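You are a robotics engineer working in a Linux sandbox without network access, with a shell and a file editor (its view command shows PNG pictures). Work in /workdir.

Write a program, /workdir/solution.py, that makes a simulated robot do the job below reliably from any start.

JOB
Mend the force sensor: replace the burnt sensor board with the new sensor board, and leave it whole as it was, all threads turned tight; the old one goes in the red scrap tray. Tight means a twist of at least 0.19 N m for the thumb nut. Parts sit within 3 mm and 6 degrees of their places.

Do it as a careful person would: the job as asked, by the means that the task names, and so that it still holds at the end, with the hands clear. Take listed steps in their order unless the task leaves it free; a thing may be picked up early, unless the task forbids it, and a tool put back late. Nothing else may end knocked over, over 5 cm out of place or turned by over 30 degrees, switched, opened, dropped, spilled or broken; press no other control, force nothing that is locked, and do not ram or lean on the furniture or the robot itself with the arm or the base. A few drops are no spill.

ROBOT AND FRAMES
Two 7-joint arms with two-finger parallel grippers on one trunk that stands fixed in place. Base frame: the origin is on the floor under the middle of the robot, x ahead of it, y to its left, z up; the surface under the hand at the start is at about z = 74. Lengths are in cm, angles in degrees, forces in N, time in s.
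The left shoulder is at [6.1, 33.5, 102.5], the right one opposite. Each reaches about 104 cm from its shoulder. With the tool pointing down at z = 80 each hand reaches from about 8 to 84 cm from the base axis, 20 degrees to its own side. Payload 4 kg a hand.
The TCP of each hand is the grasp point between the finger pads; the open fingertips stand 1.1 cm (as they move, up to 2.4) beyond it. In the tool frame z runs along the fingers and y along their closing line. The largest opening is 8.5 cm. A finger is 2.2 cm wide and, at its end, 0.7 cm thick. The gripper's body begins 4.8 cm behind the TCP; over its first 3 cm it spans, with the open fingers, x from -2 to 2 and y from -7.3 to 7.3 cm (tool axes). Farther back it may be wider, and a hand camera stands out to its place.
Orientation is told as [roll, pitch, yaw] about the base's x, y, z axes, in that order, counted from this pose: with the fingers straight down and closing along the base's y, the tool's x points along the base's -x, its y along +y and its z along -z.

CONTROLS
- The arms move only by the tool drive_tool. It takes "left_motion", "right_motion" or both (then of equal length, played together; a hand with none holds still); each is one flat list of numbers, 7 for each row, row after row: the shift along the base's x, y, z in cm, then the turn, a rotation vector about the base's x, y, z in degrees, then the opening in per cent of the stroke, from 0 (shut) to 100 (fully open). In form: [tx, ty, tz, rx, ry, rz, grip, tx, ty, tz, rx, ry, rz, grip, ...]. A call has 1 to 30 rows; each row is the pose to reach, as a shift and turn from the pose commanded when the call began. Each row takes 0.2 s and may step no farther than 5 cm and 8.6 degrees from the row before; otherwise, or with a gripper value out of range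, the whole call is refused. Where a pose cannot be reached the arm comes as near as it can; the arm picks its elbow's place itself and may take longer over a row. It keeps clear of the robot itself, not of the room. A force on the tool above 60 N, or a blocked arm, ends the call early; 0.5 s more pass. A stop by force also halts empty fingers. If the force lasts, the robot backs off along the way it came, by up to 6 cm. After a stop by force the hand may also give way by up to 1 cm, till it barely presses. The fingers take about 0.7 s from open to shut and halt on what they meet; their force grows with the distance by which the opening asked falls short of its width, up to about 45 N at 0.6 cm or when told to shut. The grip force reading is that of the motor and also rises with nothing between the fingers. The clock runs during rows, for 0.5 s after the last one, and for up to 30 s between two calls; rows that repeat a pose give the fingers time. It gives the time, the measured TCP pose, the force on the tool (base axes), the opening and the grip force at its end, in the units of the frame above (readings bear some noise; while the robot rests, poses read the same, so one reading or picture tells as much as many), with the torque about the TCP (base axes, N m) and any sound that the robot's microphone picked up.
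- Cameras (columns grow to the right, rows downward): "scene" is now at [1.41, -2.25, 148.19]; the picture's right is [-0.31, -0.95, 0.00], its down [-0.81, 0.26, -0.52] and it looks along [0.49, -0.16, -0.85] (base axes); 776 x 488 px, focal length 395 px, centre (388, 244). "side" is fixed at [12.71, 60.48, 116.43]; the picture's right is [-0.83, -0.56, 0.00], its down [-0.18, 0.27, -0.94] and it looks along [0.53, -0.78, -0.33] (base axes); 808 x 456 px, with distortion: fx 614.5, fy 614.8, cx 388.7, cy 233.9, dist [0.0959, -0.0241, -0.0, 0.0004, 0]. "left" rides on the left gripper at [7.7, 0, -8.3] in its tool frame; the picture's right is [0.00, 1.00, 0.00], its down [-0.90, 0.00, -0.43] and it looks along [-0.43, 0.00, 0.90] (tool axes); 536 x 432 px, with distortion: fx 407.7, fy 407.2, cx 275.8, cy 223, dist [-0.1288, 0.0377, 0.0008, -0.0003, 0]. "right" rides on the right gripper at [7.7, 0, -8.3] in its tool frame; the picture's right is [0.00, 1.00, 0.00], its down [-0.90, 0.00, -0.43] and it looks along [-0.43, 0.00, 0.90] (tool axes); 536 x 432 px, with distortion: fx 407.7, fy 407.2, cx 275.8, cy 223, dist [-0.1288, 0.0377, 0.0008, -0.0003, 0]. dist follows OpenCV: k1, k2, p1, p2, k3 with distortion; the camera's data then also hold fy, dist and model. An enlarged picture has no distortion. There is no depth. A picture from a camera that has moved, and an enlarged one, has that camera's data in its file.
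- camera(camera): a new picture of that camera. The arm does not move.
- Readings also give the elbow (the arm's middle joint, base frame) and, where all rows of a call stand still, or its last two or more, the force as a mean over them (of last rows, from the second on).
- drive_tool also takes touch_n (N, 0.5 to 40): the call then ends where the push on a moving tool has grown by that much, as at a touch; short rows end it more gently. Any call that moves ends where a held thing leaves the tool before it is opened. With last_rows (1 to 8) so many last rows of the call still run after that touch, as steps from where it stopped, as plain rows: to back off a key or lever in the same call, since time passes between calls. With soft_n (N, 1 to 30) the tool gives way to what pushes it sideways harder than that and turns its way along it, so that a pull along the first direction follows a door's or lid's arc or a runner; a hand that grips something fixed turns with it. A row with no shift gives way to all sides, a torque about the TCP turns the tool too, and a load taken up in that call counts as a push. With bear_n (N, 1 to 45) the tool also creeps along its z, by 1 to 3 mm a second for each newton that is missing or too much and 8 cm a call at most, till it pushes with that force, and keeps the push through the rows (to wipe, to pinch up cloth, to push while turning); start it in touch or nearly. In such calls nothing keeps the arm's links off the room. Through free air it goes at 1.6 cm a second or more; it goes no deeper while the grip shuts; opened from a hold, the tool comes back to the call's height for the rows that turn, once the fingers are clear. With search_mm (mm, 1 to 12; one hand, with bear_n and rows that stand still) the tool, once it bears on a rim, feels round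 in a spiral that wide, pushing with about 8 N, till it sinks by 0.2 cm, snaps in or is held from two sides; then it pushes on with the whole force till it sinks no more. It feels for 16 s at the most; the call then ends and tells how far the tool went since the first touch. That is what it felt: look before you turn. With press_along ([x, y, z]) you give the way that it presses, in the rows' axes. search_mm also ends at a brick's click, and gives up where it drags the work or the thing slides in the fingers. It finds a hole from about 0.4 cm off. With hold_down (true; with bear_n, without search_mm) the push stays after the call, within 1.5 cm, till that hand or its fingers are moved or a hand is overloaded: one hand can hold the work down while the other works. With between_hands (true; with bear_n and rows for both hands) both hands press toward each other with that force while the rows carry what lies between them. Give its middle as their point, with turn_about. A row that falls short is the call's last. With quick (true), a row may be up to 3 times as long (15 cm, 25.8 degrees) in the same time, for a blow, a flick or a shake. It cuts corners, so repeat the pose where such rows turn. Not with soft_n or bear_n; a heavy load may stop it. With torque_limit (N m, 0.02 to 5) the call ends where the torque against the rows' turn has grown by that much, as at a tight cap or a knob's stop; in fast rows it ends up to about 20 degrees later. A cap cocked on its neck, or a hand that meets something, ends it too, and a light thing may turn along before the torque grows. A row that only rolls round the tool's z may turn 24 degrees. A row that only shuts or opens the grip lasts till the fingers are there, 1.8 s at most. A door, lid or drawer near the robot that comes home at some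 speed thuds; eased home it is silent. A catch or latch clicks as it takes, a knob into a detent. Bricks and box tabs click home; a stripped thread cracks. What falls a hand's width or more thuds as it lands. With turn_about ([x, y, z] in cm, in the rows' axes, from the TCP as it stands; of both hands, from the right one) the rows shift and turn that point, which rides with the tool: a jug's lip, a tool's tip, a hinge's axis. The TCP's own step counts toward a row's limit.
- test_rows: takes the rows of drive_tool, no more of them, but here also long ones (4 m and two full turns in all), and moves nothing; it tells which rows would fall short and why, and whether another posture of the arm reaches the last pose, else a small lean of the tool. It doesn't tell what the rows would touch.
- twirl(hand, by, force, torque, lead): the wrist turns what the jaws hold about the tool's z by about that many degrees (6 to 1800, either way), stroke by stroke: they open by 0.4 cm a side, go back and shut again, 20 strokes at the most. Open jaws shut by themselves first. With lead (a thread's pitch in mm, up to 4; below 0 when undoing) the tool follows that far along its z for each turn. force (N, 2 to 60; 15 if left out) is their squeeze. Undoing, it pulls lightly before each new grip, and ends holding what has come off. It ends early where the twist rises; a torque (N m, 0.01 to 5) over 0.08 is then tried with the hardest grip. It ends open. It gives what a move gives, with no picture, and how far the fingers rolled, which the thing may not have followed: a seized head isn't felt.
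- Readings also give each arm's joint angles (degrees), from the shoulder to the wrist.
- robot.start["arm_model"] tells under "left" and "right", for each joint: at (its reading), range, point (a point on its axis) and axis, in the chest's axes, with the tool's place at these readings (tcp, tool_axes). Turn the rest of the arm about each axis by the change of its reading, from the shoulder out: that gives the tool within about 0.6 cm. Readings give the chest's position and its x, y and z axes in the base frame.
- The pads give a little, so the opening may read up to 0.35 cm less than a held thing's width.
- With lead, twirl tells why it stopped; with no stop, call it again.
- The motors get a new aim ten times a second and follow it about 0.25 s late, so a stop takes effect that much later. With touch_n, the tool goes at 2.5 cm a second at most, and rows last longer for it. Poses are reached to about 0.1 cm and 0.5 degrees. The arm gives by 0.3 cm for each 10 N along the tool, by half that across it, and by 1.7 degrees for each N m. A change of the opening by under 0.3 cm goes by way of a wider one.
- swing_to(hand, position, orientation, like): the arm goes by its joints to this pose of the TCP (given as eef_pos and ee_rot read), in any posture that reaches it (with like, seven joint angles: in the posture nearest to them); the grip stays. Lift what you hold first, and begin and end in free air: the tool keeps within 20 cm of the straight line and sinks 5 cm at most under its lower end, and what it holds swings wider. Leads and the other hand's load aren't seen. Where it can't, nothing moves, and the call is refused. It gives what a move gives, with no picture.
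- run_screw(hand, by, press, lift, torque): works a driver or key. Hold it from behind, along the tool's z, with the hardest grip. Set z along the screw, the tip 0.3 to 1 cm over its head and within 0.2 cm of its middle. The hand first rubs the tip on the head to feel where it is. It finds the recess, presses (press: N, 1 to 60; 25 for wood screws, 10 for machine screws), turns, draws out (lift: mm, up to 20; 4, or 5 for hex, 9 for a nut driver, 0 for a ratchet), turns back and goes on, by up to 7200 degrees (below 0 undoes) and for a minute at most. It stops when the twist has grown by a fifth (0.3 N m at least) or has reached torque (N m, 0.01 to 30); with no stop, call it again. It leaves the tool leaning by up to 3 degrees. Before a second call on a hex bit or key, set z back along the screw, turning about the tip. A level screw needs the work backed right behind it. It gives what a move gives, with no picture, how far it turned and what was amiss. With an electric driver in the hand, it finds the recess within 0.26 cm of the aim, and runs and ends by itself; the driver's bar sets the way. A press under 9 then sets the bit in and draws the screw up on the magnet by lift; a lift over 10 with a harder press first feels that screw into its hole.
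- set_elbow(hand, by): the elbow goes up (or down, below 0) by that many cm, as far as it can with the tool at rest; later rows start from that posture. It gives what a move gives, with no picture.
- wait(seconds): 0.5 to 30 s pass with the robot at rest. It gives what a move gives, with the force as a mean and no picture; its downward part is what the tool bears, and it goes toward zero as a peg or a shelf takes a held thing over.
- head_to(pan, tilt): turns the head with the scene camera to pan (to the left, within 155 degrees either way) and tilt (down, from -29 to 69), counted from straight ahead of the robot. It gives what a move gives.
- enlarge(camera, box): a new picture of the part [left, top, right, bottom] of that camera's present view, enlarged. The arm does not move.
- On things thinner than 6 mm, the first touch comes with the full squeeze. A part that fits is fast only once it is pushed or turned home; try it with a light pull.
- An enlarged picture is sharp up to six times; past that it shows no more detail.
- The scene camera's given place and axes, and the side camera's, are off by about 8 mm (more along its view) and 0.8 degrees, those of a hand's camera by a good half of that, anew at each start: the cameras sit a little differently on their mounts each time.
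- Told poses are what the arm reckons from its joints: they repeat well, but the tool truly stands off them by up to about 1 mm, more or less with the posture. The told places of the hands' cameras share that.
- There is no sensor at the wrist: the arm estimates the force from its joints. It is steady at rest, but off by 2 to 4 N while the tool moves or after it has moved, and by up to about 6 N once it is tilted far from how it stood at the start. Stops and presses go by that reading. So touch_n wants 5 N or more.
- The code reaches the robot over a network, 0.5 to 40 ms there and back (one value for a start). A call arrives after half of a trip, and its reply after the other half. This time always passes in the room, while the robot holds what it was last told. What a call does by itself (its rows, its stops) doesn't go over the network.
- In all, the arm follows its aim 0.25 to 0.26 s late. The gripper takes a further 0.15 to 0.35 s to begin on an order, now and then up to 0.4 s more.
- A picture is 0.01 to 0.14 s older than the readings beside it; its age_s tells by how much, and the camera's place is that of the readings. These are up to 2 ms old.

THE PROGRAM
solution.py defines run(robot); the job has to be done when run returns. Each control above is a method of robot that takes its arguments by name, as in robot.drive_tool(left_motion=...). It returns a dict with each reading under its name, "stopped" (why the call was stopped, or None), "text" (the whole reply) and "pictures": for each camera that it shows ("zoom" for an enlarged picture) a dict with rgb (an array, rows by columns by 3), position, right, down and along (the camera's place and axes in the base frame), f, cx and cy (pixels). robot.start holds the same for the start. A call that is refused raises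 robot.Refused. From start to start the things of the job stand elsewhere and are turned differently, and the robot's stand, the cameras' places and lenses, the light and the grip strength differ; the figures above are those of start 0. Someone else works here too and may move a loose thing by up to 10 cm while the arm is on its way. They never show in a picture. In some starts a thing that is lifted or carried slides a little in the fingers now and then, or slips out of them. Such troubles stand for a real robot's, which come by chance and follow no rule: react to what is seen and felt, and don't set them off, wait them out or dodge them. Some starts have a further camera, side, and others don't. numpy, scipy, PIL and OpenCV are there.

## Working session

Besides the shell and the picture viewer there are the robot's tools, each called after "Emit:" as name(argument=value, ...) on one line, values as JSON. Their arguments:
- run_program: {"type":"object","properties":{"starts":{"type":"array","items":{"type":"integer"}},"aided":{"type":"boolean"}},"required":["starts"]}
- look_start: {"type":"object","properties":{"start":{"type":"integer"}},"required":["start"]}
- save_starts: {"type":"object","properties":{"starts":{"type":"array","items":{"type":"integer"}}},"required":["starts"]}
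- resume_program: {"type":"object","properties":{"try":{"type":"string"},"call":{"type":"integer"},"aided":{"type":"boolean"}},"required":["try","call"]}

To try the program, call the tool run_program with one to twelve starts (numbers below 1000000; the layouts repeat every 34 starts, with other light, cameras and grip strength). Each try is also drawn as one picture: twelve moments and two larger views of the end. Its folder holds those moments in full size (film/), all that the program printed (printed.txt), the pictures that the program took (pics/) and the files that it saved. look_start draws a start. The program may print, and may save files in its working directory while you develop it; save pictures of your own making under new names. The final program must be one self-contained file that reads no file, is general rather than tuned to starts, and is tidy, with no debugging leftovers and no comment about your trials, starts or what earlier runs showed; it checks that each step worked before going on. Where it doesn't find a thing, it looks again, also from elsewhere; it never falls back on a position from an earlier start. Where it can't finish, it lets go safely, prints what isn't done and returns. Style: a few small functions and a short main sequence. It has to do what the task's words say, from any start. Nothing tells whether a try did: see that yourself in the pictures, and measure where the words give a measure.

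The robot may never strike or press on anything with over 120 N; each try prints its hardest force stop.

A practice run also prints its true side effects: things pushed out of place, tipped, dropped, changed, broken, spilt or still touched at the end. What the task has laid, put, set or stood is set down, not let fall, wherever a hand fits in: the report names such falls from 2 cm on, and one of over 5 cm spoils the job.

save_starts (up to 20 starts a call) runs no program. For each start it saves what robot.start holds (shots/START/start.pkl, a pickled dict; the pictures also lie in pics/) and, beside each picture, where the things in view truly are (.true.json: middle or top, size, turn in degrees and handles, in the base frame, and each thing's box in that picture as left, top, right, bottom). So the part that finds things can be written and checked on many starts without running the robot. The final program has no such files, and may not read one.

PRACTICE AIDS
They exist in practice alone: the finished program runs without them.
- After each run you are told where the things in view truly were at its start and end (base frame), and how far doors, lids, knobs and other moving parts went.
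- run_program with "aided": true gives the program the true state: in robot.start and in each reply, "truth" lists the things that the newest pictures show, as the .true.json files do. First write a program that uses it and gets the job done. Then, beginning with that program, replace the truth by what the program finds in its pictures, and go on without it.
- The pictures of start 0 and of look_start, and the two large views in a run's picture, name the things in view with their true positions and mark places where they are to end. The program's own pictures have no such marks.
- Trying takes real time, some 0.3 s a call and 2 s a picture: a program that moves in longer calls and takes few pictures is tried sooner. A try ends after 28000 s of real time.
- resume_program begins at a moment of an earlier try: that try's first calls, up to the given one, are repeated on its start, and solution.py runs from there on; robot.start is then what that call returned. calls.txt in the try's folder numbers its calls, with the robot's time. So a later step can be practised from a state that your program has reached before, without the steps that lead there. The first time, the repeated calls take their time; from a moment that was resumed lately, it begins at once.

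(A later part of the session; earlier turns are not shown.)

```bash
cd /workdir && sed -n 1,330p dev/p4_job.py
```

```text
# ---------------------------------------------------------------- the bench

Grasp = namedtuple("Grasp", "cost hand opening")
HOPELESS = 40
DRAG = 4
STROKE = 250
TIGHT = 0.3


class Bench:
    """What is known of the table and the things on it, and the ways to handle them."""

    def __init__(self, robot):
        self.robot = robot
        self.arms = [Arm(robot, "right"), Arm(robot, "left")]
        self.arm = self.fitter = self.arms[0]
        self.table = 74.0
        self.sensor = None
        self.parts = list(OLD_PARTS)
        self.places = {}
        self.open_space = None  # On the MAP: the distance to the table's edge and to things that are not of the job.
        self.first_overview = None
        self.head_mount = np.eye(4)
        self.wary = False  # After a setback the part in question may lie anyhow.

    @property
    def cruise(self):
        """A height of the TCP at which a load passes over the sensor."""
        return self.table + 14.3

    def travel(self, target):
        self.arm.travel(target, self.cruise)

    def carry(self, target):
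        """Take the load to the target just above the table, and higher only past what stands in the way."""
        arm, low = self.arm, self.table + 4 - self.arm.held[2, 3]
        if apart(arm.aim, target) < 1.5 or max(tilt_of(arm.aim), tilt_of(target)) > 25:
            return self.travel(target)
        ends = [arm.aim, target]
        ends[1:1] = [pose(-12) @ end for end in ends if arm.load not in NUTS and apart(end, self.sensor) < 2]
        line = np.vstack([np.linspace(a, b, 50) for a, b in pairwise(map(arm.coordinates, ends))])
        tight = line[at_cells(self.room([]), line) < (5.5 if arm.load in NUTS else 6.5)]
        corners = [(line[0], low), (line[-1], low)]
        if len(tight):
            corners[1:1] = [(tight[0], low), (tight[0], self.cruise), (tight[-1], self.cruise), (tight[-1], low)]
            corners = corners[2 * np.allclose(tight[0], line[0]):6 - 2 * np.allclose(tight[-1], line[-1])]
        arm.go(*[arm.reachable(at_height(pose(*c), z)) for c, z in corners], arm.reachable(target), step=3)

    def use(self, arm):
        """Go on with that arm, with the other one out of the way."""
        if arm is not self.arm:
            self.arm.retire(self.cruise)
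            self.arm = arm

    def carrier(self, thing):
        """The arm that takes a thing to where it belongs."""
        return min(self.arms, key=lambda arm: arm.stretch(self.places[TRAY])) if thing in (BURNT, TRAY) else self.fitter

    def arm_for(self, thing, place):
        return min(self.arms, key=lambda arm: self.plan_grasp(arm, thing, place).cost + 6 * (arm is not self.carrier(thing)))

    def sensor_bulk(self):
        """The sensor's solids, with the bare lengths of the studs."""
        studs = [Solid("silver", 0, 0, 0.45, z - 1, z, x) for x in STUDS for z in np.arange(STUD_TOP, level_of(self.parts), -1)]
        return studs + sensor_solids(self.parts)

    def others(self, thing):
        """The bodies and poses of the other loose things."""
        return [(other.solids[-1], place) for other, place in self.places.items() if other is not thing]

    def surroundings(self, thing):
        return [(solid, self.sensor) for solid in self.sensor_bulk()] + self.others(thing)

    def room(self, bodies):
        """For each cell of the MAP, how far it is from the sensor, from these bodies and from what else is in the way."""
        return np.min([self.open_space] + [outside(*body, MAP) for body in [(HOUSING.solids[-1], self.sensor), *bodies]], 0)

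    # ------------------------------------------------------------ finding things

    def overview(self):
        view = View(self.robot.camera(camera="scene")["pictures"]["scene"], self.head_mount)
        view.keep_to_table()
        return view

    def hide_likes(self, view, thing):
        """Strike the sensor out of a picture, and whatever else might be taken for that thing."""
        for solid, place in self.surroundings(thing):
            if place is self.sensor or alike(thing.solids[-1].colour, solid):
                view.hide(moved(place, hull_points(solid)))
        return view

    def look_round(self):
        """Find the sensor and the tray with the head's camera, and note what else stands on the table."""
        for arm in self.arms:
            arm.retire(self.cruise)
        for pan, tilt in ((0, 54), (25, 48), (-25, 48)):
            self.robot.head_to(pan=pan, tilt=tilt)
            view = self.first_overview = self.overview()
            sensors = candidates(view, SENSOR_MARKS, self.table, least=0.2)
            trays = candidates(view, TRAY.solids, self.table)
            if sensors and trays:
                break
        else:
            raise Setback("the sensor or the scrap tray is nowhere to be seen")
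        self.sensor, self.places = sensors[0], {TRAY: trays[0]}
        self.places.update(zip([BOARD], candidates(view, BOARD.solids[-1:], self.table)))
        self.fitter = min(self.arms, key=lambda arm: arm.stretch(self.sensor))
        foreign = (sum(view.colours[colour] for colour in ("table", "green", "red")) == 0).astype(np.uint8)
        for solid in self.sensor_bulk():
            view.hide(moved(self.sensor, hull_points(solid._replace(r=solid.r + 1.5))), foreign)
        view.clear &= 1 - cv2.morphologyEx(foreign, cv2.MORPH_OPEN, np.ones((5, 5), np.uint8))
        self.open_space = spacing(view.from_above(1.0, self.table))

    def measure_up(self):
        """Feel the table's height, and measure the sensor's place and the hands' cameras against each other."""
        self.use(self.fitter)
        self.feel_table()
        rough = sensor = at_height(self.sensor, self.table)
        solids = sensor_solids(self.parts)
        for arm in sorted(self.arms, key=lambda arm: arm is self.fitter):
            self.use(arm)
            arm.opening = 8.5
            self.travel(at_height(arm.handy(sensor), self.cruise + 5))
            view = arm.look()
            closer = candidates(view, SENSOR_MARKS, self.table, least=0.2)
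            if not closer:
                raise Setback("the hand's camera does not show the sensor")
            sensor = arm.calibrate(solids, fit([view], solids, arm.handy(closer[0]))[0], self.cruise)
        self.sensor = sensor
        seen, true = (moved(inv(self.first_overview.told), moved(p, (0, 0, 7))) for p in (rough, sensor))
        self.head_mount[:3, :3] = Rotation.from_rotvec(np.cross(seen, true) / norm(seen) / norm(true)).as_matrix()
        self.open_space = spacing(self.first_overview.from_above(1.0, self.table))

    def feel_table(self):
        spot = self.free_spot(next(iter(NUTS)), [self.arm], self.sensor) @ pose(z=fingertip(3))
        self.arm.opening = 3
        self.travel(pose(z=2) @ spot)
        if not self.arm.feel(pose(z=-2) @ spot):
            raise Setback("the table is not where it should be")
        self.table = self.arm.pose[2, 3] - fingertip(3)

    def free_spot(self, thing, arms, near):
        """A bare place on the table that these arms reach, beside or in front of `near`."""
        room = self.room(self.others(thing))
        if self.wary:
            view = self.overview()
            room = np.minimum(room, spacing(view.from_above(view.colours["table"], self.table)))
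        lack = np.maximum((6 if thing in NUTS else 8) - room, 0)
        crowding = np.maximum((0 if thing in NUTS else 21) - norm(MAP - self.sensor[:2, 3], axis=2), 0)
        good = (lack < 1.5) & (MAP[..., 0] > 34) & (MAP[..., 0] < near[0, 3] + 1)
        for arm in arms:
            good &= (np.abs(norm(MAP - arm.shoulder[:2], axis=2) - 52) < 16) & (arm.crossing(MAP) < 0)
        if not good.any():
            raise Setback("there is no free place on the table")
        cost = norm(MAP - near[:2, 3], axis=2) + 20 * lack + 4 * crowding
        return arms[0].handy(pose(*MAP[good][cost[good].argmin()], self.table, yaw_of(self.sensor)))

    def recognise(self, view, thing, near, rise=0.0):
        """The pose of a thing that lies level on the table in a picture of the hand's camera, or None."""
        face, view = thing.solids[-1], self.hide_likes(deepcopy(view), thing)
        for guess in candidates(view, [face], self.table + rise, near, least=0.15 if thing in (TRAY, BURNT) else 0.3):
            place, share = fit([view], thing.solids, guess)
            if share > 0.5 and colour_share(view, face, place) > 0.6:
                return pose(*place[:3, 3], yaw_of(guess)) if thing in NUTS else place
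        return None

    def guesses(self, thing):
        """Places to look for a thing: where it was, where the head sees its like, and all round the sensor."""
        last = at_height(upright(self.places.get(thing, self.sensor)), self.table)
        if thing in self.places and not self.wary:
            yield last
        self.arm.retire(self.cruise)
        view = self.hide_likes(self.overview(), thing)
        view.clear &= self.first_overview.clear
        yield from candidates(view, thing.solids[-1:], self.table, last, least=0.15)[:3]
        yield last
        for x, y in ((6, 0), (4, -20), (4, 20), (-18, 12), (-18, -12)):
            yield pose(x, y) @ self.sensor

    def find(self, thing):
        """Look a loose thing and its neighbours up from close by, with an arm that reaches it."""
        for guess in self.guesses(thing):
            self.use(self.arm_for(thing, guess))
            self.arm.opening = 8.5
            self.travel(at_height(upright(self.plan_grasp(self.arm, thing, guess).hand), self.cruise))
            view = self.arm.look()
            place = self.recognise(view, thing, guess)
            if place is not None:
                self.places[thing] = place
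                for other in [o for o, at in self.places.items() if 0 < apart(at, place) < 10]:
                    seen = self.recognise(view, other, self.places[other])
                    self.places[other] = self.places[other] if seen is None else seen
                return place
        raise Setback(f"the {thing.name} is nowhere to be seen")

    def make_out(self, views, thing, near):
        """How a thing lies in these pictures: the pose that it would have right way up, and by how many
        quarter turns it is tipped over from that; or None."""
        body = thing.solids[-1]
        for view in views:
            view.keep_to_table()
        gains = [likeness(view, body.colour, self.surroundings(thing)) for view in views]
        cells = MAP[::2, ::2][((norm(MAP - near[:2, 3], axis=2) < 14) & (self.open_space > 0))[::2, ::2]]
        space = np.array([(x, y, self.table + z) for (x, y), z in product(cells, np.arange(0.8, 11, 0.6))])
        middle = search_pose(views, gains, body, space) if len(space) else None
        if middle is None:
            return None
        down, close = pose(z=-(body.bottom + body.top) / 2), (7, 5, 3, 2, 2)
        if thing in NUTS and tilt_of(middle) > 45:
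            ends = [pose(*middle[:3, 3], yaw_of(middle) + turn, -90) @ down for turn in (0, 180)]
            fits = [fit(views, [KNURL, COLLAR], end, (0.3, 0.3, 0.3, 0, 2, 6), reaches=close) for end in ends]
            place, share = max(fits, key=lambda result: result[1])
            place, tipped = upright(place @ inv(down)) @ down, 1
        elif thing in NUTS:
            place, share = fit(views, [body], upright(middle) @ down, (0.3, 0.3, 0.3, 0, 0, 0), reaches=close)
            tipped = 2 * (place[2, 3] < self.table - 0.2)
        else:
            starts = [middle @ down, at_height(upright(middle), self.table)]
            fits = [fit(views, [body], start, (0.5, 0.5, 0.3, 5, 3, 3), reaches=close) for start in starts]
            place, share = max(fits, key=lambda result: result[1])
            marked = fit(views, thing.solids[:1], place, (0.05, 0.05, 0.05, 0, 0, 0), reaches=(3, 2))[1] > 0.4
            tipped = 2 * (len(thing.solids) > 1 and not marked)
        return (place, tipped) if share > 0.45 else None

    def find_fallen(self, thing):
        for guess in self.guesses(thing):
            for _ in range(3):
                self.use(min(self.arms, key=lambda arm: arm.stretch(guess) - 3 * (arm is self.arm)))
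                above = pose(min(guess[0, 3], self.sensor[0, 3] + 5), guess[1, 3], 0, yaw_of(self.sensor))
                views = self.arm.survey(above, self.cruise + 3)
                found = self.make_out(views, thing, guess)
                if not found:
                    break
                if apart(found[0], guess) < 5:
                    self.places[thing] = found[0]
                    return found
                guess = found[0]
        raise Setback(f"the {thing.name} is nowhere to be seen")

    def sensor_shows(self, parts):
        """Look whether the last of these parts sits in its place on the others, and whether the sensor has moved."""
        part = parts[-1]
        seat = pose(NUTS.get(part, 0), 0, level_of(parts[:-1]))
        self.use(self.fitter)
        self.travel(at_height(self.sensor @ seat, self.cruise) @ pose(1))
        view = self.arm.look()
        there = colour_share(view, part.solids[-1], self.sensor @ seat) > 0.5
        sensor, share = fit([view], sensor_solids(parts if there else parts[:-1]), self.sensor)
        if share > 0.75:
            self.sensor = sensor
        place, share = fit([view], part.solids, self.sensor @ seat, (0.3, 0.3, 0, 3, 0, 0), reaches=(7, 5, 3, 2, 2))
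        return there and share > 0.5 and apart(place, self.sensor @ seat) < 0.25

    def in_tray(self, thing):
        """Look whether a thing lies on the tray's floor."""
        self.use(self.carrier(thing))
        self.travel(at_height(self.arm.handy(self.places[TRAY]), self.cruise))
        view = self.arm.look()
        tray, place = self.recognise(view, TRAY, self.places[TRAY]), self.recognise(view, thing, self.places[TRAY], TRAY_FLOOR)
        if tray is None or place is None:
            return False
        self.places[TRAY], self.places[thing] = tray, place
        return bool(np.all(np.abs(moved(inv(tray) @ place, hull_points(thing.solids[-1]))[:, :2]) < (8.3, 5.5)))

    # ------------------------------------------------------------ picking up and setting down

    def plan_grasp(self, arm, thing, place, turns=None):
        """The plainest grasp that is within reach and clear of the other things; `turns` gives a cost for each turn."""
        obstacles = np.vstack([moved(at, hull_points(solid)) for solid, at in self.surroundings(thing)])
        turns = turns or dict.fromkeys(range(0, 360, 30 if thing in NUTS else 180), 0)
        shifts = np.array([0, -1, 1]) * (0.4 if thing in NUTS else 1.2)
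        best = Grasp(np.inf, None, None)
        for roll, pitch, gap, shift in product((0, -3, 3), (0, -8, 8, -16, 16), (0.6, 0.35), shifts):
            for turn, cost in turns.items():
                grasp = square_grasp(thing, place @ pose(yaw=turn) @ pose(shift), pitch, roll)
                hand, opening, wrist = grasp.hand, thing.width + 2 * gap, arm.wrist_angle(grasp.hand)
                cost += (3 * abs(shift) + 0.3 * abs(pitch) + 2 * abs(roll) + 0.6 - gap
                         + abs(wrist - arm.wrist) / 600 + abs(wrist) / 400 + max(abs(wrist) - 135, 0)
                         + 20 * max(arm.stretch(pose(z=3) @ hand), arm.crossing(hand[:3, 3]) - 2, 0)
                         + HOPELESS * (clearance(hand, opening, obstacles) < 0.2))
                if cost < best.cost:
                    best = Grasp(cost, hand, opening)
            if best.cost < 1:
                break
        return best

    def pick(self, thing):
        """Find a thing that lies on the table and lift it; tells whether that worked."""
        place = self.find(thing)
        if self.arm_for(thing, place) is not self.arm:
            place = self.find(thing)
        arm = self.arm
        grasp = self.plan_grasp(arm, thing, place)
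        for _ in range(3):
            if grasp.cost > HOPELESS:
                break
            arm.opening = grasp.opening
            self.travel(pose(z=3) @ grasp.hand)
            place = self.recognise(arm.look(), thing, place)
            if place is None:
                place = self.find(thing)
            self.places[thing], before, grasp = place, grasp, self.plan_grasp(self.arm, thing, place)
            if arm is self.arm and norm(before.hand - grasp.hand) < 0.6:
                break
            arm = self.arm
        return self.take(thing, place, grasp)

    def take(self, thing, place, grasp):
        """Grip a thing and draw it straight up; tells whether the fingers got round it."""
        arm, on_studs = self.arm, apart(place, self.sensor) < 9 and place[2, 3] > self.table + 2
        if grasp.cost > HOPELESS:
            return False
        arm.opening = grasp.opening
        self.travel(grasp.hand @ pose(z=2))
        if arm.feel(grasp.hand, step=0.3, force=8) > 0.25:
            return False
        arm.grip(thing, place)
        if thing in NUTS and on_studs and not arm.pulls_free():
            arm.release()
            self.fitted(thing)
            raise Setback(f"the {thing.name} is on its thread")
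        if thing in self.parts:
            self.parts.remove(thing)
        lowest = moved(place, hull_points(thing.solids[-1]))[:, 2].min()
        rise = max(self.table + STUD_TOP + 0.8 - lowest, 1) if on_studs else 3
        if arm.feel(pose(z=rise) @ arm.aim, step=0.5, force=20) > 0.5:
            raise Setback(f"the {thing.name} is stuck")
        return True

    def set_down(self, place):
```

```bash
cd /workdir && sed -n 331,620p dev/p4_job.py; cat dev/log.py dev/drop.py lg.sh ed.py
```

```text
        """Lower the load until it lies at that place, and let go."""
        arm = self.arm
        hand = arm.reachable(arm.handy(place) @ pose(yaw=yaw_of(arm.held)) @ inv(arm.held))
        self.carry(pose(z=3.5) @ hand)
        if arm.feel(arm.reachable(pose(z=0.8) @ hand), step=0.5, force=8) > 0.6 or arm.feel(pose(z=-0.4) @ hand) > 1.4:
            raise Setback(f"something lies where the {arm.load.name} was to go")
        self.places[arm.load] = at_height(upright(arm.pose @ arm.held), place[2, 3])
        arm.release()
        arm.go(arm.reachable(pose(z=3.5) @ arm.aim))

    def park(self):
        """Put the load on a free place of the table, on the way to where it belongs."""
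        thing = self.arm.load
        carrier = self.carrier(thing)
        near = self.sensor @ pose(3 * NUTS[thing]) if thing in NUTS else pose(-5, 20 * carrier.sign) @ self.sensor
        self.set_down(self.free_spot(thing, [self.arm, carrier], near))

    def fetch(self, thing):
        """End with the thing held square on by its carrier, by way of the table if need be."""
        for _ in range(6):
            if self.wary:
                self.set_right(thing)
            if not self.pick(thing):
                self.drag_clear(thing)
            elif self.arm is self.carrier(thing) and tilt_of(self.arm.held) < 2 and abs(self.arm.held[0, 3]) < 0.3:
                return
            else:
                self.park()
        raise Setback(f"no good hold on the {thing.name}")

    def line_up(self, place):
        """Hold the load at that pose over the studs, as the hand's camera shows it."""
        arm = self.arm
        self.carry(place @ pose(z=0.5 - arm.held[2, 3]))
        if not arm.measure_load() or tilt_of(arm.held) > 8 or arm.stretch(place @ inv(arm.held)) > 0.4:
            raise Setback(f"the {arm.load.name} has shifted in the fingers")
        arm.go(place @ inv(arm.held), step=0.3)

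    # ------------------------------------------------------------ making good a mishap

    def recover(self):
        """After a setback: end with empty hands that are out of the way."""
        reply = self.robot.wait(seconds=1)
        for arm in sorted(self.arms, key=lambda arm: bool(arm.load)):
            arm.read(reply)
            if arm.load:
                place = self.places[arm.load] = arm.pose @ arm.held
                if arm.width < arm.load.width - 0.6:
                    arm.load = None
                elif place[2, 3] < self.table + STUD_TOP - 0.7 and apart(place, self.sensor) < 8:
                    arm.release()
            elif 1 < arm.width and arm.opening < arm.width - 0.2:
                arm.release()
            if tilt_of(arm.pose) > 80 and not arm.load:
                arm.go(arm.pose @ pose(z=8))
            elif arm.pose[2, 3] < self.cruise - 0.5:
                arm.go(arm.reachable(at_height(arm.pose, self.cruise)), step=2)
            if arm.load:
                self.arm = arm
                self.park()
            arm.retire(self.cruise)

    def set_right(self, thing):
        """Bring a thing that may have fallen to lie level on the table, right way up."""
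        for _ in range(8):
            place, tipped = self.find_fallen(thing)
            tilt, lowest = tilt_of(place), moved(place, hull_points(thing.solids[-1]))[:, 2].min() - self.table
            if tilt < 5 and place[2, 3] < self.table + 0.55 and not tipped:
                self.wary = False
                return
            leaning = tilt > 45 or tilt > 5 and lowest < 1.5
            turns = {0: 0, 180: 25} if tipped == 1 else None
            if leaning or not self.take(thing, place, self.plan_grasp(self.arm, thing, place, turns)):
                self.drag_clear(thing)
            elif tipped and thing in NUTS:
                self.tip_over()
            elif tipped and tilt_of(self.arm.held) < 4:
                self.turn_over()
            else:
                self.park()
        raise Setback(f"the {thing.name} does not come to lie right")

    def drag_clear(self, thing):
        """Put the fingertips on a thing that they cannot get round, and draw it downhill or into the open."""
        arm, place, room = self.arm, self.places[thing], self.room(self.others(thing)).clip(max=3)
        rim = moved(place, hull_points(thing.solids[-1]))
        way = np.degrees(np.arctan2(place[1, 2], place[0, 2]))
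        if tilt_of(place) < 7:
            way = max(range(0, 360, 15), key=lambda way: at_cells(room, rim + moved(pose(yaw=way), (DRAG, 0, 0))).sum())
        shift, arm.opening = pose(*moved(pose(yaw=way), (DRAG, 0, 0))), thing.width - 1.8
        tip = arm.handy(pose(*moved(place, (0, 0, thing.height))[:2], self.table + 0.5, way, 12))
        hand = arm.reachable(tip @ pose(z=fingertip(arm.opening)))
        self.travel(at_height(hand, self.cruise))
        arm.feel(hand, step=0.5)
        arm.go(arm.reachable(shift @ arm.aim), step=DRAG / 28, bear_n=8)
        arm.go(arm.reachable(at_height(arm.aim, self.cruise)))
        self.places[thing] = shift @ place
        self.wary |= thing in NUTS

    @property
    def front(self):
        """A place in front of the robot with room for hands that lie on their sides."""
        return pose(min(48, self.sensor[0, 3] - 13), 0, self.cruise + 4)

    def tip_over(self):
        """Set the held nut down with the hand leaning so far that it comes to lie a quarter turn on."""
        arm = self.arm
        spot = self.free_spot(arm.load, [arm], self.front)
        arm.held = pose(*moved(arm.held, (0, 0, 1.1)), 0, -68) @ pose(z=-1.3)
        self.set_down(pose(*spot[:3, 3], 80 * arm.sign))

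    def turn_over(self):
        """Pass the held plate to the other hand, face to face, which lays it down the other way up."""
        giver, taker, thing = self.arm, self.arms[self.arm is self.arms[0]], self.arm.load
        giver.travel(self.front @ pose(yaw=-90 * giver.sign, pitch=-90), self.front[2, 3])
        x, _, z = moved(giver.held, (0, 0, thing.height / 2))
        place = giver.pose @ pose(x, 0, z, 180, 180) @ pose(z=-thing.height / 2)
        _, hand, taker.opening = square_grasp(thing, place @ pose(np.copysign(2.45, x) - x))
        taker.go(hand @ pose(z=8))
        if taker.feel(hand, step=0.5, force=8) > 0.3:
            raise Setback("the hands did not meet")
        taker.grip(thing, place)
        giver.release()
        giver.go(giver.aim @ pose(z=8))
        self.use(taker)
        taker.go(upright(taker.aim))
        self.park()

    # ------------------------------------------------------------ the steps of the job

    def fitted(self, part):
        self.parts.append(part)
        del self.places[part]

    def reach_nut(self, nut, wrist):
        """Bring the fingers round a nut on its stud, with their tips above the tool plate's boss; gives that pose."""
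        arm = self.fitter
        self.use(arm)
        hand = arm.with_wrist(self.sensor @ pose(NUTS[nut], 0, level_of(self.parts) + 1.05 + fingertip(nut.width)), wrist)
        arm.opening = 3.5
        self.travel(pose(z=2.5) @ hand)
        if arm.feel(hand, step=0.4, force=8) > 0.3:
            raise Setback(f"the fingers met something on the way to the {nut.name}")
        return hand

    def unscrew(self, nut):
        arm, hand = self.fitter, self.reach_nut(nut, -STROKE / 2)
        for _ in range(2 * THREAD_DEGREES // STROKE):
            arm.stroke(hand, STROKE + 10, 0)
            if arm.pulls_free():
                arm.load, arm.held = nut, pose(z=self.table + STUD_TOP - 0.1 - hand[2, 3])
                self.parts.remove(nut)
                return
        raise Setback(f"the {nut.name} does not come off")

    def take_off(self, part):
        """Take the uppermost part off the sensor and lay it on the table."""
        if part not in self.parts:
            return self.set_right(part)
        if part in NUTS:
            self.sensor_shows([other for other in self.parts if other is not part] + [part])
            self.unscrew(part)
        else:
            if not self.sensor_shows(self.parts):
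                raise Setback(f"the {part.name} is not the uppermost part")
            seat = self.sensor @ pose(z=level_of(self.parts[:-1]))
            if not self.take(part, seat, square_grasp(part, seat)):
                raise Setback(f"the fingers met something on the way to the {part.name}")
        self.park()

    def scrap(self, thing):
        """Lay a thing in the scrap tray."""
        self.find(TRAY)
        if apart(self.places[thing], self.places[TRAY]) < 15 and self.in_tray(thing):
            return
        self.fetch(thing)
        self.carry(at_height(self.arm.handy(self.places[TRAY]), self.table + 7))
        view = self.arm.look()
        view.hide(moved(self.arm.pose @ self.arm.held, hull_points(thing.solids[-1]._replace(r=3.2))))
        tray = self.recognise(view, TRAY, self.places[TRAY])
        if tray is None:
            raise Setback("the scrap tray is no longer where it was")
        self.places[TRAY] = tray
        self.set_down(tray @ pose(z=TRAY_FLOOR))
        if not self.in_tray(thing):
            raise Setback(f"the {thing.name} is not seen in the tray")

    def put_on(self, part):
        """Slide a plate down the studs onto the stack."""
        if not (self.wary and self.sensor_shows(self.parts + [part])):
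            self.fetch(part)
            arm, seat = self.arm, self.sensor @ pose(z=level_of(self.parts))
            for x, y in ((0, 0), (0, 0), (0.15, 0), (-0.15, 0), (0, 0.15), (0, -0.15)):
                self.line_up(self.sensor @ pose(x, y, STUD_TOP + 0.4))
                if arm.feel(self.sensor @ pose(x, y, STUD_TOP - 1.2) @ inv(arm.held), force=7) < 0.55:
                    break
            else:
                raise Setback(f"the {part.name} does not go onto the studs")
            arm.feel(pose(z=0.6) @ seat @ inv(arm.held), step=0.4, force=10)
            arm.feel(pose(z=-0.35) @ seat @ inv(arm.held))
            self.places[part] = seat
            arm.release()
            if not self.sensor_shows(self.parts + [part]):
                raise Setback(f"the {part.name} does not sit in its place")
        self.fitted(part)

    def start_thread(self, nut):
        """Set the held nut on its stud and turn it until it holds against a pull."""
        arm = self.arm
        for x, y in ((0, 0), (0, 0), (0.12, 0), (-0.12, 0)):
            tip = arm.with_wrist(self.sensor @ pose(NUTS[nut], 0, STUD_TOP), STROKE / 2) @ pose(x, y)
            self.line_up(tip @ pose(z=0.4))
            arm.feel(tip @ pose(z=-0.5) @ inv(arm.held), step=0.1, force=5)
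            axis = at_height(tip, (arm.pose @ arm.held)[2, 3])
            arm.drive([(axis @ pose(yaw=-STROKE * k / 30) @ inv(arm.held), 0) for k in range(30)], bear_n=5)
            if not arm.pulls_free():
                arm.release()
                return self.fitted(nut)
        raise Setback(f"the {nut.name} does not catch its thread")

    def screw_on(self, nut):
        arm = self.fitter
        if nut in self.parts:
            self.reach_nut(nut, 60)
        else:
            self.fetch(nut)
            self.start_thread(nut)
            hand = self.reach_nut(nut, arm.wrist_angle(arm.pose))
            for _ in range(THREAD_DEGREES // STROKE - 1):
                arm.stroke(hand, 10 - STROKE, 2.1)
            arm.set_opening(3.5)
            arm.roll(60 - arm.wrist)
        for _ in range(8):
            reply = arm.read(self.robot.twirl(hand=arm.side, by=720, lead=10 * PITCH, torque=TIGHT))
            arm.opening = arm.width
            if "torque" in (reply["stopped"] or "") and abs(reply["fingers rolled"]) < 15:
                break
        else:
            raise Setback(f"the {nut.name} does not get tight")
        if not self.sensor_shows(self.parts):
            raise Setback(f"the {nut.name} does not sit on the tool plate")


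def square_grasp(thing, place, pitch=0.0, roll=0.0):
    """The grasp across a thing's width, with the fingertips a little above its underside."""
    tip = (0.6 if thing in NUTS else 0.22) + 0.02 * abs(pitch) + 0.05 * abs(roll)
    return Grasp(0, place @ pose(0, 0, tip, 0, pitch, roll) @ pose(z=fingertip(thing.width)), thing.width + 1.2)


# ---------------------------------------------------------------- the job

def attempt(bench, step, *args, tries=10):
    """Do a step, beginning anew after a setback; tells whether it worked in the end."""
    for count in range(tries):
        try:
            bench.wary = count > 0
            if bench.wary:
                bench.recover()
            step(*args)
            return True
        except (Setback, bench.robot.Refused) as setback:
            print("Setback:", setback)
    return False


def run(robot):
    bench = Bench(robot)
    steps = [("find the sensor and the scrap tray", bench.look_round), ("measure the sensor's place", bench.measure_up)]
    steps += [(f"take off the {part.name}", bench.take_off, part) for part in (*NUTS, COVER, SEAL, CROSS, SPACER, BURNT)]
    steps += [(f"lay the {BURNT.name} in the scrap tray", bench.scrap, BURNT)]
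    steps += [(f"put on the {part.name}", bench.put_on, part) for part in (BOARD, SPACER, CROSS, SEAL, COVER)]
    steps += [(f"screw the {nut.name} tight", bench.screw_on, nut) for nut in NUTS]
    for done, (_, *step) in enumerate(steps):
        if not attempt(bench, *step):
            attempt(bench, bench.recover, tries=2)
            print("Not done:", "; ".join(name for name, *_ in steps[done:]))
            break
    else:
        print("The force sensor is mended.")
    attempt(bench, bench.arm.retire, bench.cruise, tries=2)


# ---- DEV LOGGING
import time as _time
_L=open('log.txt','w',buffering=1); _S={'t':0,'n':0,'truth':None}
np.set_printoptions(precision=2,suppress=True,linewidth=200)
def _six(M): return np.r_[M[:3,3],Rotation.from_matrix(M[:3,:3]).as_euler('yxz',degrees=True)[[2,0,1]]]
def _f(v):
    if isinstance(v,np.ndarray) and v.shape==(4,4): return str(_six(v))
    if isinstance(v,Thing): return v.name
    if isinstance(v,Grasp): return f'G({v.cost:.1f} {_six(v.hand)} {v.opening:.1f})'
    if isinstance(v,Solid): return 's'
    if isinstance(v,(list,tuple)): return '['+','.join(_f(x) for x in v[:4])+']'
    if isinstance(v,(float,np.floating)): return f'{v:.2f}'
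    if isinstance(v,Arm): return v.side
    if isinstance(v,(View,Bench)): return ''
    return str(v)
def _log(*a): print(f"{_S['t']:6.1f} #{_S['n']}",*a,file=_L)
def _wrap(owner,name,pre=False,extra=None):
    fn=getattr(owner,name) if owner else globals()[name]
    def w(*a,**k):
        if pre: _log('>>',name,*map(_f,a))
        r=fn(*a,**k)
        if not pre: _log('  ',name,*map(_f,a[:3]),'->',_f(r),extra(*a) if extra else '')
        return r
    if owner: setattr(owner,name,w)
    else: globals()[name]=w
def _tr(name):
    return [(t['centre'],t['yaw'],t['tilt']) for t in _S['truth'] or [] if name[-8:] in t['name'] and 'centre' in t and ('board' not in name or name==t['name'])]
for _n in 'look_round measure_up take_off scrap put_on screw_on recover pick set_down line_up start_thread unscrew drag_clear set_right find_fallen tip_over turn_over park fetch'.split(): _wrap(Bench,_n,True)
_wrap(Bench,'recognise',extra=lambda b,v,t,*a:_tr(t.name)); _wrap(Bench,'sensor_shows'); _wrap(Bench,'take',True); _wrap(Bench,'in_tray')
_wrap(Bench,'make_out',extra=lambda b,v,t,*a:_tr(t.name)); _wrap(Bench,'feel_table',extra=lambda b:b.table)
_wrap(Arm,'measure_load',extra=lambda a:f'{_six(a.held)} world {_six(a.pose@a.held)} {_tr(a.load.name)}'); _wrap(Arm,'calibrate',extra=lambda a,*_:_six(a.mount)); _wrap(Arm,'pulls_free')
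_wrap(None,'fit'); _wrap(None,'colour_share'); _wrap(None,'candidates')
_print=print
def print(*a,**k):
    if 'file' not in k: _log('!!',*a); a=(f"{_S['t']:.0f}s #{_S['n']}",*[str(x)[:110] for x in a])
    _print(*a,**k)
class _R:
    def __init__(s,r): s.r=r; s.start=r.start; s.Refused=r.Refused
    def __getattr__(s,n):
        def call(**k):
            r=getattr(s.r,n)(**k); _S['n']+=1; _S['t']=r.get('time_s',_S['t'])
            if r.get('truth'): _S['truth']=r['truth']
            h=k.get('hand') or ('left' if 'left_motion' in k else 'right' if 'right_motion' in k else None)
            ex=[l for l in r['text'].split('\n') if not l.startswith(('left_','right_','time_s','chest','head','left joints','right joints'))]
            ex=['TOUCH' if 'as much as was asked' in l else l for l in ex]
            if h: _log('     ',n[:5],h[0],len(k.get(h+'_motion',[]))//7,{a:b for a,b in k.items() if 'motion' not in a and a!='hand'} or '',r[h+'_eef_pos'],r[h+'_ee_rot'],'w',r[h+'_width'],r[h+'_finger_force'],'F',r[h+'_force'],'j',[round(r[h+'_joint angles'][i]) for i in(2,3,6)],*ex)
            else: _log('     ',n,k,*(ex if n=='wait' else []))
            return r
        return call
_run=run
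def run(robot):
    t=_time.time(); _run(_R(robot)); _print('real',round(_time.time()-t))


# ---- DEV DROP HARNESS
_D={'rng':None,'seen':set(),'arm':None}
_carry=Bench.carry; _drive=Arm.drive
def _c(b,target):
    t=b.arm.load; key=(t.name,bool(apart(target,b.sensor)<6))
    near=min(apart(target,b.sensor),apart(b.arm.aim,b.sensor))<6
    if near and key not in _D['seen'] and apart(target,b.arm.aim)>3:
        _D['seen'].add(key)
        if _D['rng'].random()<(0.5 if t in NUTS else 0.6 if t in (BOARD,COVER) else 0.25): _D['arm']=b
    try: return _carry(b,target)
    finally: _D['arm']=None
def _d(a,rows,**o):
    b=_D['arm']
    if b and a.load:
        d=np.array([apart(h,b.sensor) for h,_ in rows]); w=np.where((d>1)&(d<10),1,0.06)
        if w.max()==1 or len(rows)<30:
            _D['arm']=None; k=_D['rng'].choice(len(rows),p=w/w.sum())
            _log('DROP',a.load.name,_six(inv(b.sensor)@rows[k][0]))
            _drive(a,rows[:k]+[(h,a.load.width+1.2) for h,_ in (rows+rows[-1:]*4)[k:k+4]])
            return _drive(a,[(a.aim,0)])
    return _drive(a,rows,**o)
Bench.carry=_c; Arm.drive=_d
def _screw(b,nut):
    if nut not in b.parts:
        b.fetch(nut); b.start_thread(nut)
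Bench.screw_on=_screw
_run0=_run
def _run(robot):
    _D['rng']=np.random.default_rng(int(abs(sum(robot.start['left_joint angles']))*100)); _run0(robot)
_p2=print
def print(*a,**k):
    if 'file' not in k and 'slipped' in str(a[-1]): return _log('!!',*a)
    _p2(*a,**k)
#!/bin/bash
# lg.sh run from to [pattern to drop]
awk -v a=$2 -v b=$3 '{n=substr($2,2)+0; if(n>=a&&n<=b) print}' runs/$1/log.txt | grep -Ev "${4:-camera| fit|cand|colour|find_fallen}" | sed -E -e 's/  */ /g; s/^ ?[0-9.]+ //; s/ F \[[^]]*\]//; s/([0-9]\.[0-9])[0-9]/\1/g; s/,//g; s/sensor board/b/; s/thumb //; s/measuring //' | cut -c1-${W:-130}
def edit(p,*pairs):
    p='/workdir/dev/'+p; s=open(p).read()
    for a,b in pairs:
        assert s.count(a)==1,(p,a,s.count(a))
        s=s.replace(a,b)
    open(p,'w').write(s)
def swap(p,start,end,new):
    p='/workdir/dev/'+p; s=open(p).read(); i=s.index(start); j=s.index(end,i+1) if end else len(s)
    open(p,'w').write(s[:i]+new+s[j:])
```

```bash
cd /workdir && cat dev/tools.py; cat stats.py; ls runs | tail -30; nproc
```

```text
import json,glob,sys,time,pickle
from PIL import Image
exec(open('/workdir/dev/p1_head.py').read()); exec(open('/workdir/dev/p2_vision.py').read())
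np.set_printoptions(precision=3,suppress=True,linewidth=170)
def load(f):
    p=json.load(open(f.replace('.png','.json'))); p={k:(np.array(v) if isinstance(v,list) else v) for k,v in p.items()}
    p['rgb']=np.array(Image.open(f).convert('RGB')); return p
CAM=np.eye(4); CAM[:3]=np.transpose([[0,1,0],[.9026,0,.4305],[.4305,0,-.9026],[-7.73,0,8.42]])
def hview(f,w=8.5,mount=np.eye(4)):
    v=View(load(f),mount); v.hand=v.told@np.linalg.inv(CAM)
    t=fingertip(w)
    for sg in(1,-1):
        v.hide(moved(v.hand,[(x,sg*(w/2+y),z-t) for x in(-1.3,1.3) for y in(-.2,1.7) for z in(-.2,4)]))
        v.hide(moved(v.hand,[(x,sg*(w/2+y),z-t) for x in(-2,2) for y in(0,5) for z in(3.6,6)]))
    return v
def draw(v,solids,place,sc=2):
    im=cv2.resize(np.clip(v.rgb,0,255).astype(np.uint8),None,fx=sc,fy=sc,interpolation=cv2.INTER_CUBIC)
    m=cv2.resize(v.clear,None,fx=sc,fy=sc)==0; im[m]=im[m]*0.7+np.array([50,0,50])
    for u in v.project(moved(place,visible_edges(v,solids,place)[0])):
        cv2.circle(im,tuple(np.round(((u+.5)*sc-.5)*16).astype(int)),16,(255,0,255),-1,cv2.LINE_AA,4)
    return im
def grid(ims,cols,out='/workdir/v/a.png'):
    h=max(i.shape[0] for i in ims); w=max(i.shape[1] for i in ims)
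    M=np.zeros((h*((len(ims)+cols-1)//cols),w*cols,3),np.uint8)
    for k,i in enumerate(ims): M[k//cols*h:k//cols*h+i.shape[0],k%cols*w:k%cols*w+i.shape[1]]=i
    Image.fromarray(M).save(out)
def six(M): return np.r_[M[:3,3],Rotation.from_matrix(M[:3,:3]).as_euler('xyz',degrees=True)[::-1]]
def truth(s,name):
    for f in glob.glob(f'/workdir/shots/{s%34}/pics/*.true.json'):
        for t in json.load(open(f))['things']:
            if t['name']==name and 'centre' in t: return pose(*t['centre'][:2],t['foot_top_z'][0],t['yaw'])
FULL=[BURNT,SPACER,CROSS,SEAL,COVER,*NUTS]; NUT=list(NUTS)[0]
import re
def shot(run,call):
    """View of the last picture at or before that call, with mount and finger width from the log."""
    files=sorted((f for f in glob.glob(f'/workdir/runs/{run}/pics/*.png') if '/000_' not in f),key=lambda f:int(f.split('/')[-1].split('_')[0]))
    k=-1; mounts={'left':np.eye(4),'right':np.eye(4)}; w={'l':8.5,'r':8.5}
    for l in open(f'/workdir/runs/{run}/log.txt'):
        m=re.search(r'calibrate (\w+).*\[([^\[]*)\] *$',l)
        if m: mounts[m[1]]=pose(*map(float,m[2].split()))
    for l in open(f'/workdir/runs/{run}/log.txt'):
        m=re.match(r' *[\d.]+ #(\d+)',l)
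        if m and int(m[1])>call: break
        m=re.search(r'(?:drive|twirl) ([lr]) .* w ([\d.]+)',l)
        if m: w[m[1]]=float(m[2])
        if ' camera {' in l or ' enlarge {' in l: k+=1; ww=dict(w)
    f=files[k]; side=f.split('_')[-1][:-4]
    v=View(load(f),np.eye(4)) if side=='scene' else hview(f,ww[side[0]],mounts[side]); v.file=f; v.raw=load(f)['rgb']
    return v
def crop(v,P,half=70,sc=3,gamma=0.6):
    u=v.project(np.array(P,float)); im=cv2.getRectSubPix(v.raw,(2*half,2*half),tuple(map(float,np.round(u)+.5)))
    return cv2.resize((255*(im/255)**gamma).astype(np.uint8),None,fx=sc,fy=sc,interpolation=cv2.INTER_CUBIC)
exec(open('/workdir/dev/p3_arm.py').read()); exec(open('/workdir/dev/p4_job.py').read())
def bench(sensor,parts,places=None,table=74.):
    b=Bench.__new__(Bench); b.sensor=sensor; b.parts=parts; b.places=places or {}; b.table=table; return b
_de=differential_evolution; LAST={}
def differential_evolution(f,b,**k):
    r=_de(f,b,**k); g=f.__closure__[0].cell_contents; x=r.x[:,None]
    LAST.update(x=r.x,total=g(x)[0][0],area=g(x)[1][0],wider=g(x,.6)[0][0],nit=r.nit,gather=g); return r
def last(): return f"DE {LAST['x'].round(1)} t/a {LAST['total']/LAST['area']:.2f} w/a {LAST['wider']/LAST['area']:.2f} a {LAST['area']:.0f} it {LAST['nit']}"

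class FakeRobot:
    Refused=KeyError
    def __init__(s,run):
        s.start=pickle.load(open('/workdir/shots/0/start.pkl','rb'))
        s.pic=load(sorted(f for f in glob.glob(f'/workdir/runs/{run}/pics/*scene.png') if '/000_' not in f)[0])
    def head_to(s,**k): pass
    def camera(s,camera): return {'pictures':{'scene':s.pic}}
def fake(run):
    b=Bench(FakeRobot(run))
    for a in b.arms: a.retire=lambda h:None
    b.look_round(); return b
def six(M): return np.r_[M[:3,3],Rotation.from_matrix(M[:3,:3]).as_euler('yxz',degrees=True)[[2,0,1]]]
import re,sys,glob,collections
D=collections.defaultdict(list)
for f in sorted(sum([glob.glob(f'runs/{r}_*/log.txt') for r in sys.argv[1:]],[])):
    sh=[];cs=None
    for l in open(f):
        m=re.search(r'   fit .*,([\d.]+)\] *$',l)
        if m: sh.append(float(m[1])); continue
        m=re.search(r'colour_share.*-> ([\d.]+)',l)
        if m: cs=float(m[1]); continue
        m=re.search(r'>> (take_off|put_on|screw_on|scrap) +(.*)',l)
        if m: cur=m[2].strip().split()[-1] if 'burnt' not in l else 'burnt'
        m=re.search(r'   (sensor_shows|recognise|measure_load|calibrate)',l)
        if m and sh:
            D[m[1],cur if m[1]!='calibrate' else ''].append(f"{max(sh)*100:.0f}"+(f"/{cs*100:.0f}" if cs is not None and cs<.9 else '')); sh=[];cs=None
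        if 'camera' in l: sh=[];cs=None
for k in sorted(D): print(*k,':',*sorted(D[k],key=lambda s:int(s.split('/')[0]))[:14],'| colour',*sorted([s for s in D[k] if '/' in s],key=lambda s:int(s.split('/')[1]))[:5],'n',len(D[k]))
015_start0
015_start1
015_start14
015_start19
015_start2
015_start23
015_start3
015_start5
016_start0
017_start0
018_start10
018_start11
018_start12
018_start13
018_start15
018_start16
018_start17
018_start19
018_start3
018_start6
018_start8
018_start9
019_start12
019_start16
019_start18
019_start20
019_start21
019_start22
019_start24
019_start8
2
```

```bash
cd /workdir && W=170 ./lg.sh 019_start8 0 45 'camera|colour' | head -90
```

```text
#0 >> look_round 
#1 drive r 11 [35.9 -46.0 102.0] [-0.1 0.2 -90.0] w 8.5 0.2 j [-16 106 112]
#2 drive l 11 [35.9 45.9 102.0] [0.0 0.0 90.1] w 8.5 0.0 j [-30 106 110]
#3 swing l 0 {'position': [36.0 46.0 102.0] 'orientation': [0 0 90] 'like': [-24 5 0 107 0 69 114]} [35.9 46.0 102.0] [0.0 0.0 90.1] w 8.5 0.0 j [-5 107 113]
#4 head_to {'pan': 0 'tilt': 54}
#5 candidates [ssss] 74.0 -> [[64.2 0.7 74. 90. 0. 0. ]] 
#5 candidates [s] 74.0 -> [[74.1 30.7 74. 90. 0. 0. ]] 
#5 candidates [s] 74.0 -> [[ 72.6 -17.9 74. 110. 0. 0. ]] 
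#5 >> measure_up 
#6 drive l 16 [54.0 0.6 78.3] [0.0 0.1 90.0] w 2.9 0.1 j [-11 76 49]
#7 drive l 27 {'touch_n': 6} [54.0 0.7 76.3] [0.0 0.1 90.0] w 2.9 0.4 j [-11 76 48] TOUCH
#8 drive l 14 {'touch_n': 6} [54.0 0.7 76.3] [0.0 0.1 90.0] w 2.9 0.3 j [-11 76 48] TOUCH
#8 feel_table -> None 74.02
#9 drive l 16 [36.0 45.9 102.0] [0.1 -0.1 89.9] w 2.9 0.0 j [-4 106 113]
#10 drive r 14 [64.2 0.7 93.3] [-0.2 -0.1 -89.8] w 8.5 0.1 j [-20 31 55]
#11 candidates [ssss] 74.0 -> [[64.5 0.4 74.0 90. 0. 0. ]] 
#11 fit [] [ssss] [ 64.5 0.4 74.0 -90. 0. 0. ] -> [[ 64.5 0.2 74.0 -87.9 0. 0. ]0.4] 
#12 drive r 21 [64.3 1.2 88.2] [-0.3 0.0 102.3] w 8.5 0.1 j [8 38 -105]
#14 drive r 10 [65.5 0.2 92.2] [-0.3 0.2 -177.9] w 8.5 0.1 j [-4 29 -28]
#16 drive r 11 [68.0 -0.6 88.2] [0.0 -0.2 -87.6] w 8.5 0.1 j [-14 23 62]
#18 drive r 2 [61.0 -0.9 88.3] [0.2 -0.2 -87.8] w 8.5 0.0 j [-18 53 54]
#19 candidates [ssss] 74.0 -> [[64.5 -0.8 74.0 90. 0. 0. ]] 
#19 candidates [ssss] 74.0 -> [[64.8 -0.2 74.0 90. 0. 0. ]] 
#19 candidates [ssss] 74.0 -> [[65.1 0.7 74.0 90. 0. 0. ]] 
#19 candidates [ssss] 74.0 -> [[64.2 0.7 74.0 90. 0. 0. ]] 
#19 fit [] [ssss] [ 64.5 -0.8 74.0 -87.9 0. 0. ] -> [[ 64.5 -0.9 74.0 -88.5 0. 0. ]0.3] 
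#19 fit [] [ssss] [ 64.8 -0.2 74.0 -87.9 0. 0. ] -> [[ 64.7 -0.2 74.0 -87.1 0. 0. ]0.4] 
#19 fit [] [ssss] [ 65.1 0.7 74.0 -87.9 0. 0. ] -> [[ 65.0 0.6 74.0 -87.0 0. 0. ]0.3] 
#19 fit [] [ssss] [ 64.2 0.7 74.0 -87.9 0. 0. ] -> [[ 64.3 0.6 74.0 -87.2 0. 0. ]0.2] 
#19 fit [] [ssss] [ 64.5 0.2 74.0 -87.9 0. 0. ] -> [[ 64.4 -0.0 74.0 -89.8 0. 0. ]0.5] 
#19 !! Setback: the hand's pictures do not agree with each other
#19 >> recover 
#20 wait {'seconds': 1}
#21 drive r 14 [35.9 -45.9 102.0] [0.0 0.1 -89.9] w 8.5 0.1 j [-13 106 112]
#21 >> measure_up 
#23 drive l 16 [54.0 0.7 78.5] [-0.1 0.1 89.9] w 2.9 0.1 j [-12 76 48]
#24 drive l 28 {'touch_n': 6} [53.9 0.7 76.3] [-0.1 0.0 89.9] w 2.9 0.0 j [-12 76 48] TOUCH
#25 drive l 14 {'touch_n': 6} [53.9 0.7 76.3] [-0.1 0.0 89.9] w 2.9 0.1 j [-12 76 48] TOUCH
#25 feel_table -> None 74.02
#26 drive l 16 [36.1 45.9 101.9] [-0.1 0.0 89.9] w 2.9 0.0 j [-5 107 113]
#27 drive r 14 [64.1 0.7 93.3] [-0.1 0.0 -90.0] w 8.5 0.1 j [-18 31 55]
#28 candidates [ssss] 74.0 -> [[64.5 0.4 74.0 90. 0. 0. ]] 
#28 fit [] [ssss] [ 64.5 0.4 74.0 -90. 0. 0. ] -> [[ 64.6 0.2 74.0 -89.2 0. 0. ]0.4] 
#29 drive r 21 [64.4 1.2 88.3] [0.0 0.0 100.7] w 8.5 0.2 j [10 38 -106]
#31 drive r 10 [65.6 0.2 92.3] [0.1 0.0 -179.2] w 8.5 0.0 j [-2 28 -29]
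#33 drive r 11 [68.0 -0.6 88.3] [0.1 0.1 -89.4] w 8.5 0.0 j [-13 24 60]
#35 drive r 2 [61.0 -0.8 88.4] [0.2 0.1 -89.6] w 8.5 0.0 j [-16 53 53]
#36 candidates [ssss] 74.0 -> [[64.5 -0.8 74.0 90. 0. 0. ]] 
#36 candidates [ssss] 74.0 -> [[64.8 -0.2 74.0 90. 0. 0. ]] 
#36 candidates [ssss] 74.0 -> [[65.1 0.4 74.0 90. 0. 0. ]] 
#36 candidates [ssss] 74.0 -> [[64.2 1. 74.0 90. 0. 0. ]] 
#36 fit [] [ssss] [ 64.5 -0.8 74.0 -89.2 0. 0. ] -> [[ 64.6 -0.8 74.0 -88.2 0. 0. ]0.3] 
#36 fit [] [ssss] [ 64.8 -0.2 74.0 -89.2 0. 0. ] -> [[ 64.7 -0.1 74.0 -87.6 0. 0. ]0.4] 
#36 fit [] [ssss] [ 65.1 0.4 74.0 -89.2 0. 0. ] -> [[ 65.0 0.3 74.0 -86.8 0. 0. ]0.3] 
#36 fit [] [ssss] [ 64.2 1. 74.0 -89.2 0. 0. ] -> [[ 64.3 0.8 74.0 -87.6 0. 0. ]0.2] 
#36 fit [] [ssss] [ 64.6 0.2 74.0 -89.2 0. 0. ] -> [[ 64.4 -0.0 74.0 -89.7 0. 0. ]0.5] 
#36 !! Setback: the hand's pictures do not agree with each other
#36 >> recover 
#37 wait {'seconds': 1}
#38 drive r 14 [35.9 -46.0 101.9] [-0.1 0.2 -89.9] w 8.5 0.1 j [-10 106 113]
#38 >> measure_up 
#40 drive l 16 [53.9 0.7 78.4] [0.1 -0.1 90.0] w 2.9 0.0 j [-13 76 48]
#41 drive l 27 {'touch_n': 6} [53.9 0.7 76.3] [0.1 0.0 90.0] w 2.9 0.1 j [-12 76 47] TOUCH
#42 drive l 14 {'touch_n': 6} [53.9 0.7 76.3] [0.1 0.0 90.0] w 2.9 0.1 j [-12 76 47] TOUCH
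#42 feel_table -> None 74.02
#43 drive l 16 [35.9 45.9 102.0] [-0.1 0.2 90.1] w 2.9 0.1 j [-5 107 113]
#44 drive r 14 [64.2 0.7 93.2] [-0.2 0.1 -90.0] w 8.5 0.0 j [-16 31 56]
#45 candidates [ssss] 74.0 -> [[64.5 0.4 74. 90. 0. 0. ]] 
#45 fit [] [ssss] [ 64.5 0.4 74. -90. 0. 0. ] -> [[ 64.5 0.2 74. -87.3 0. 0. ]0.4] 
```

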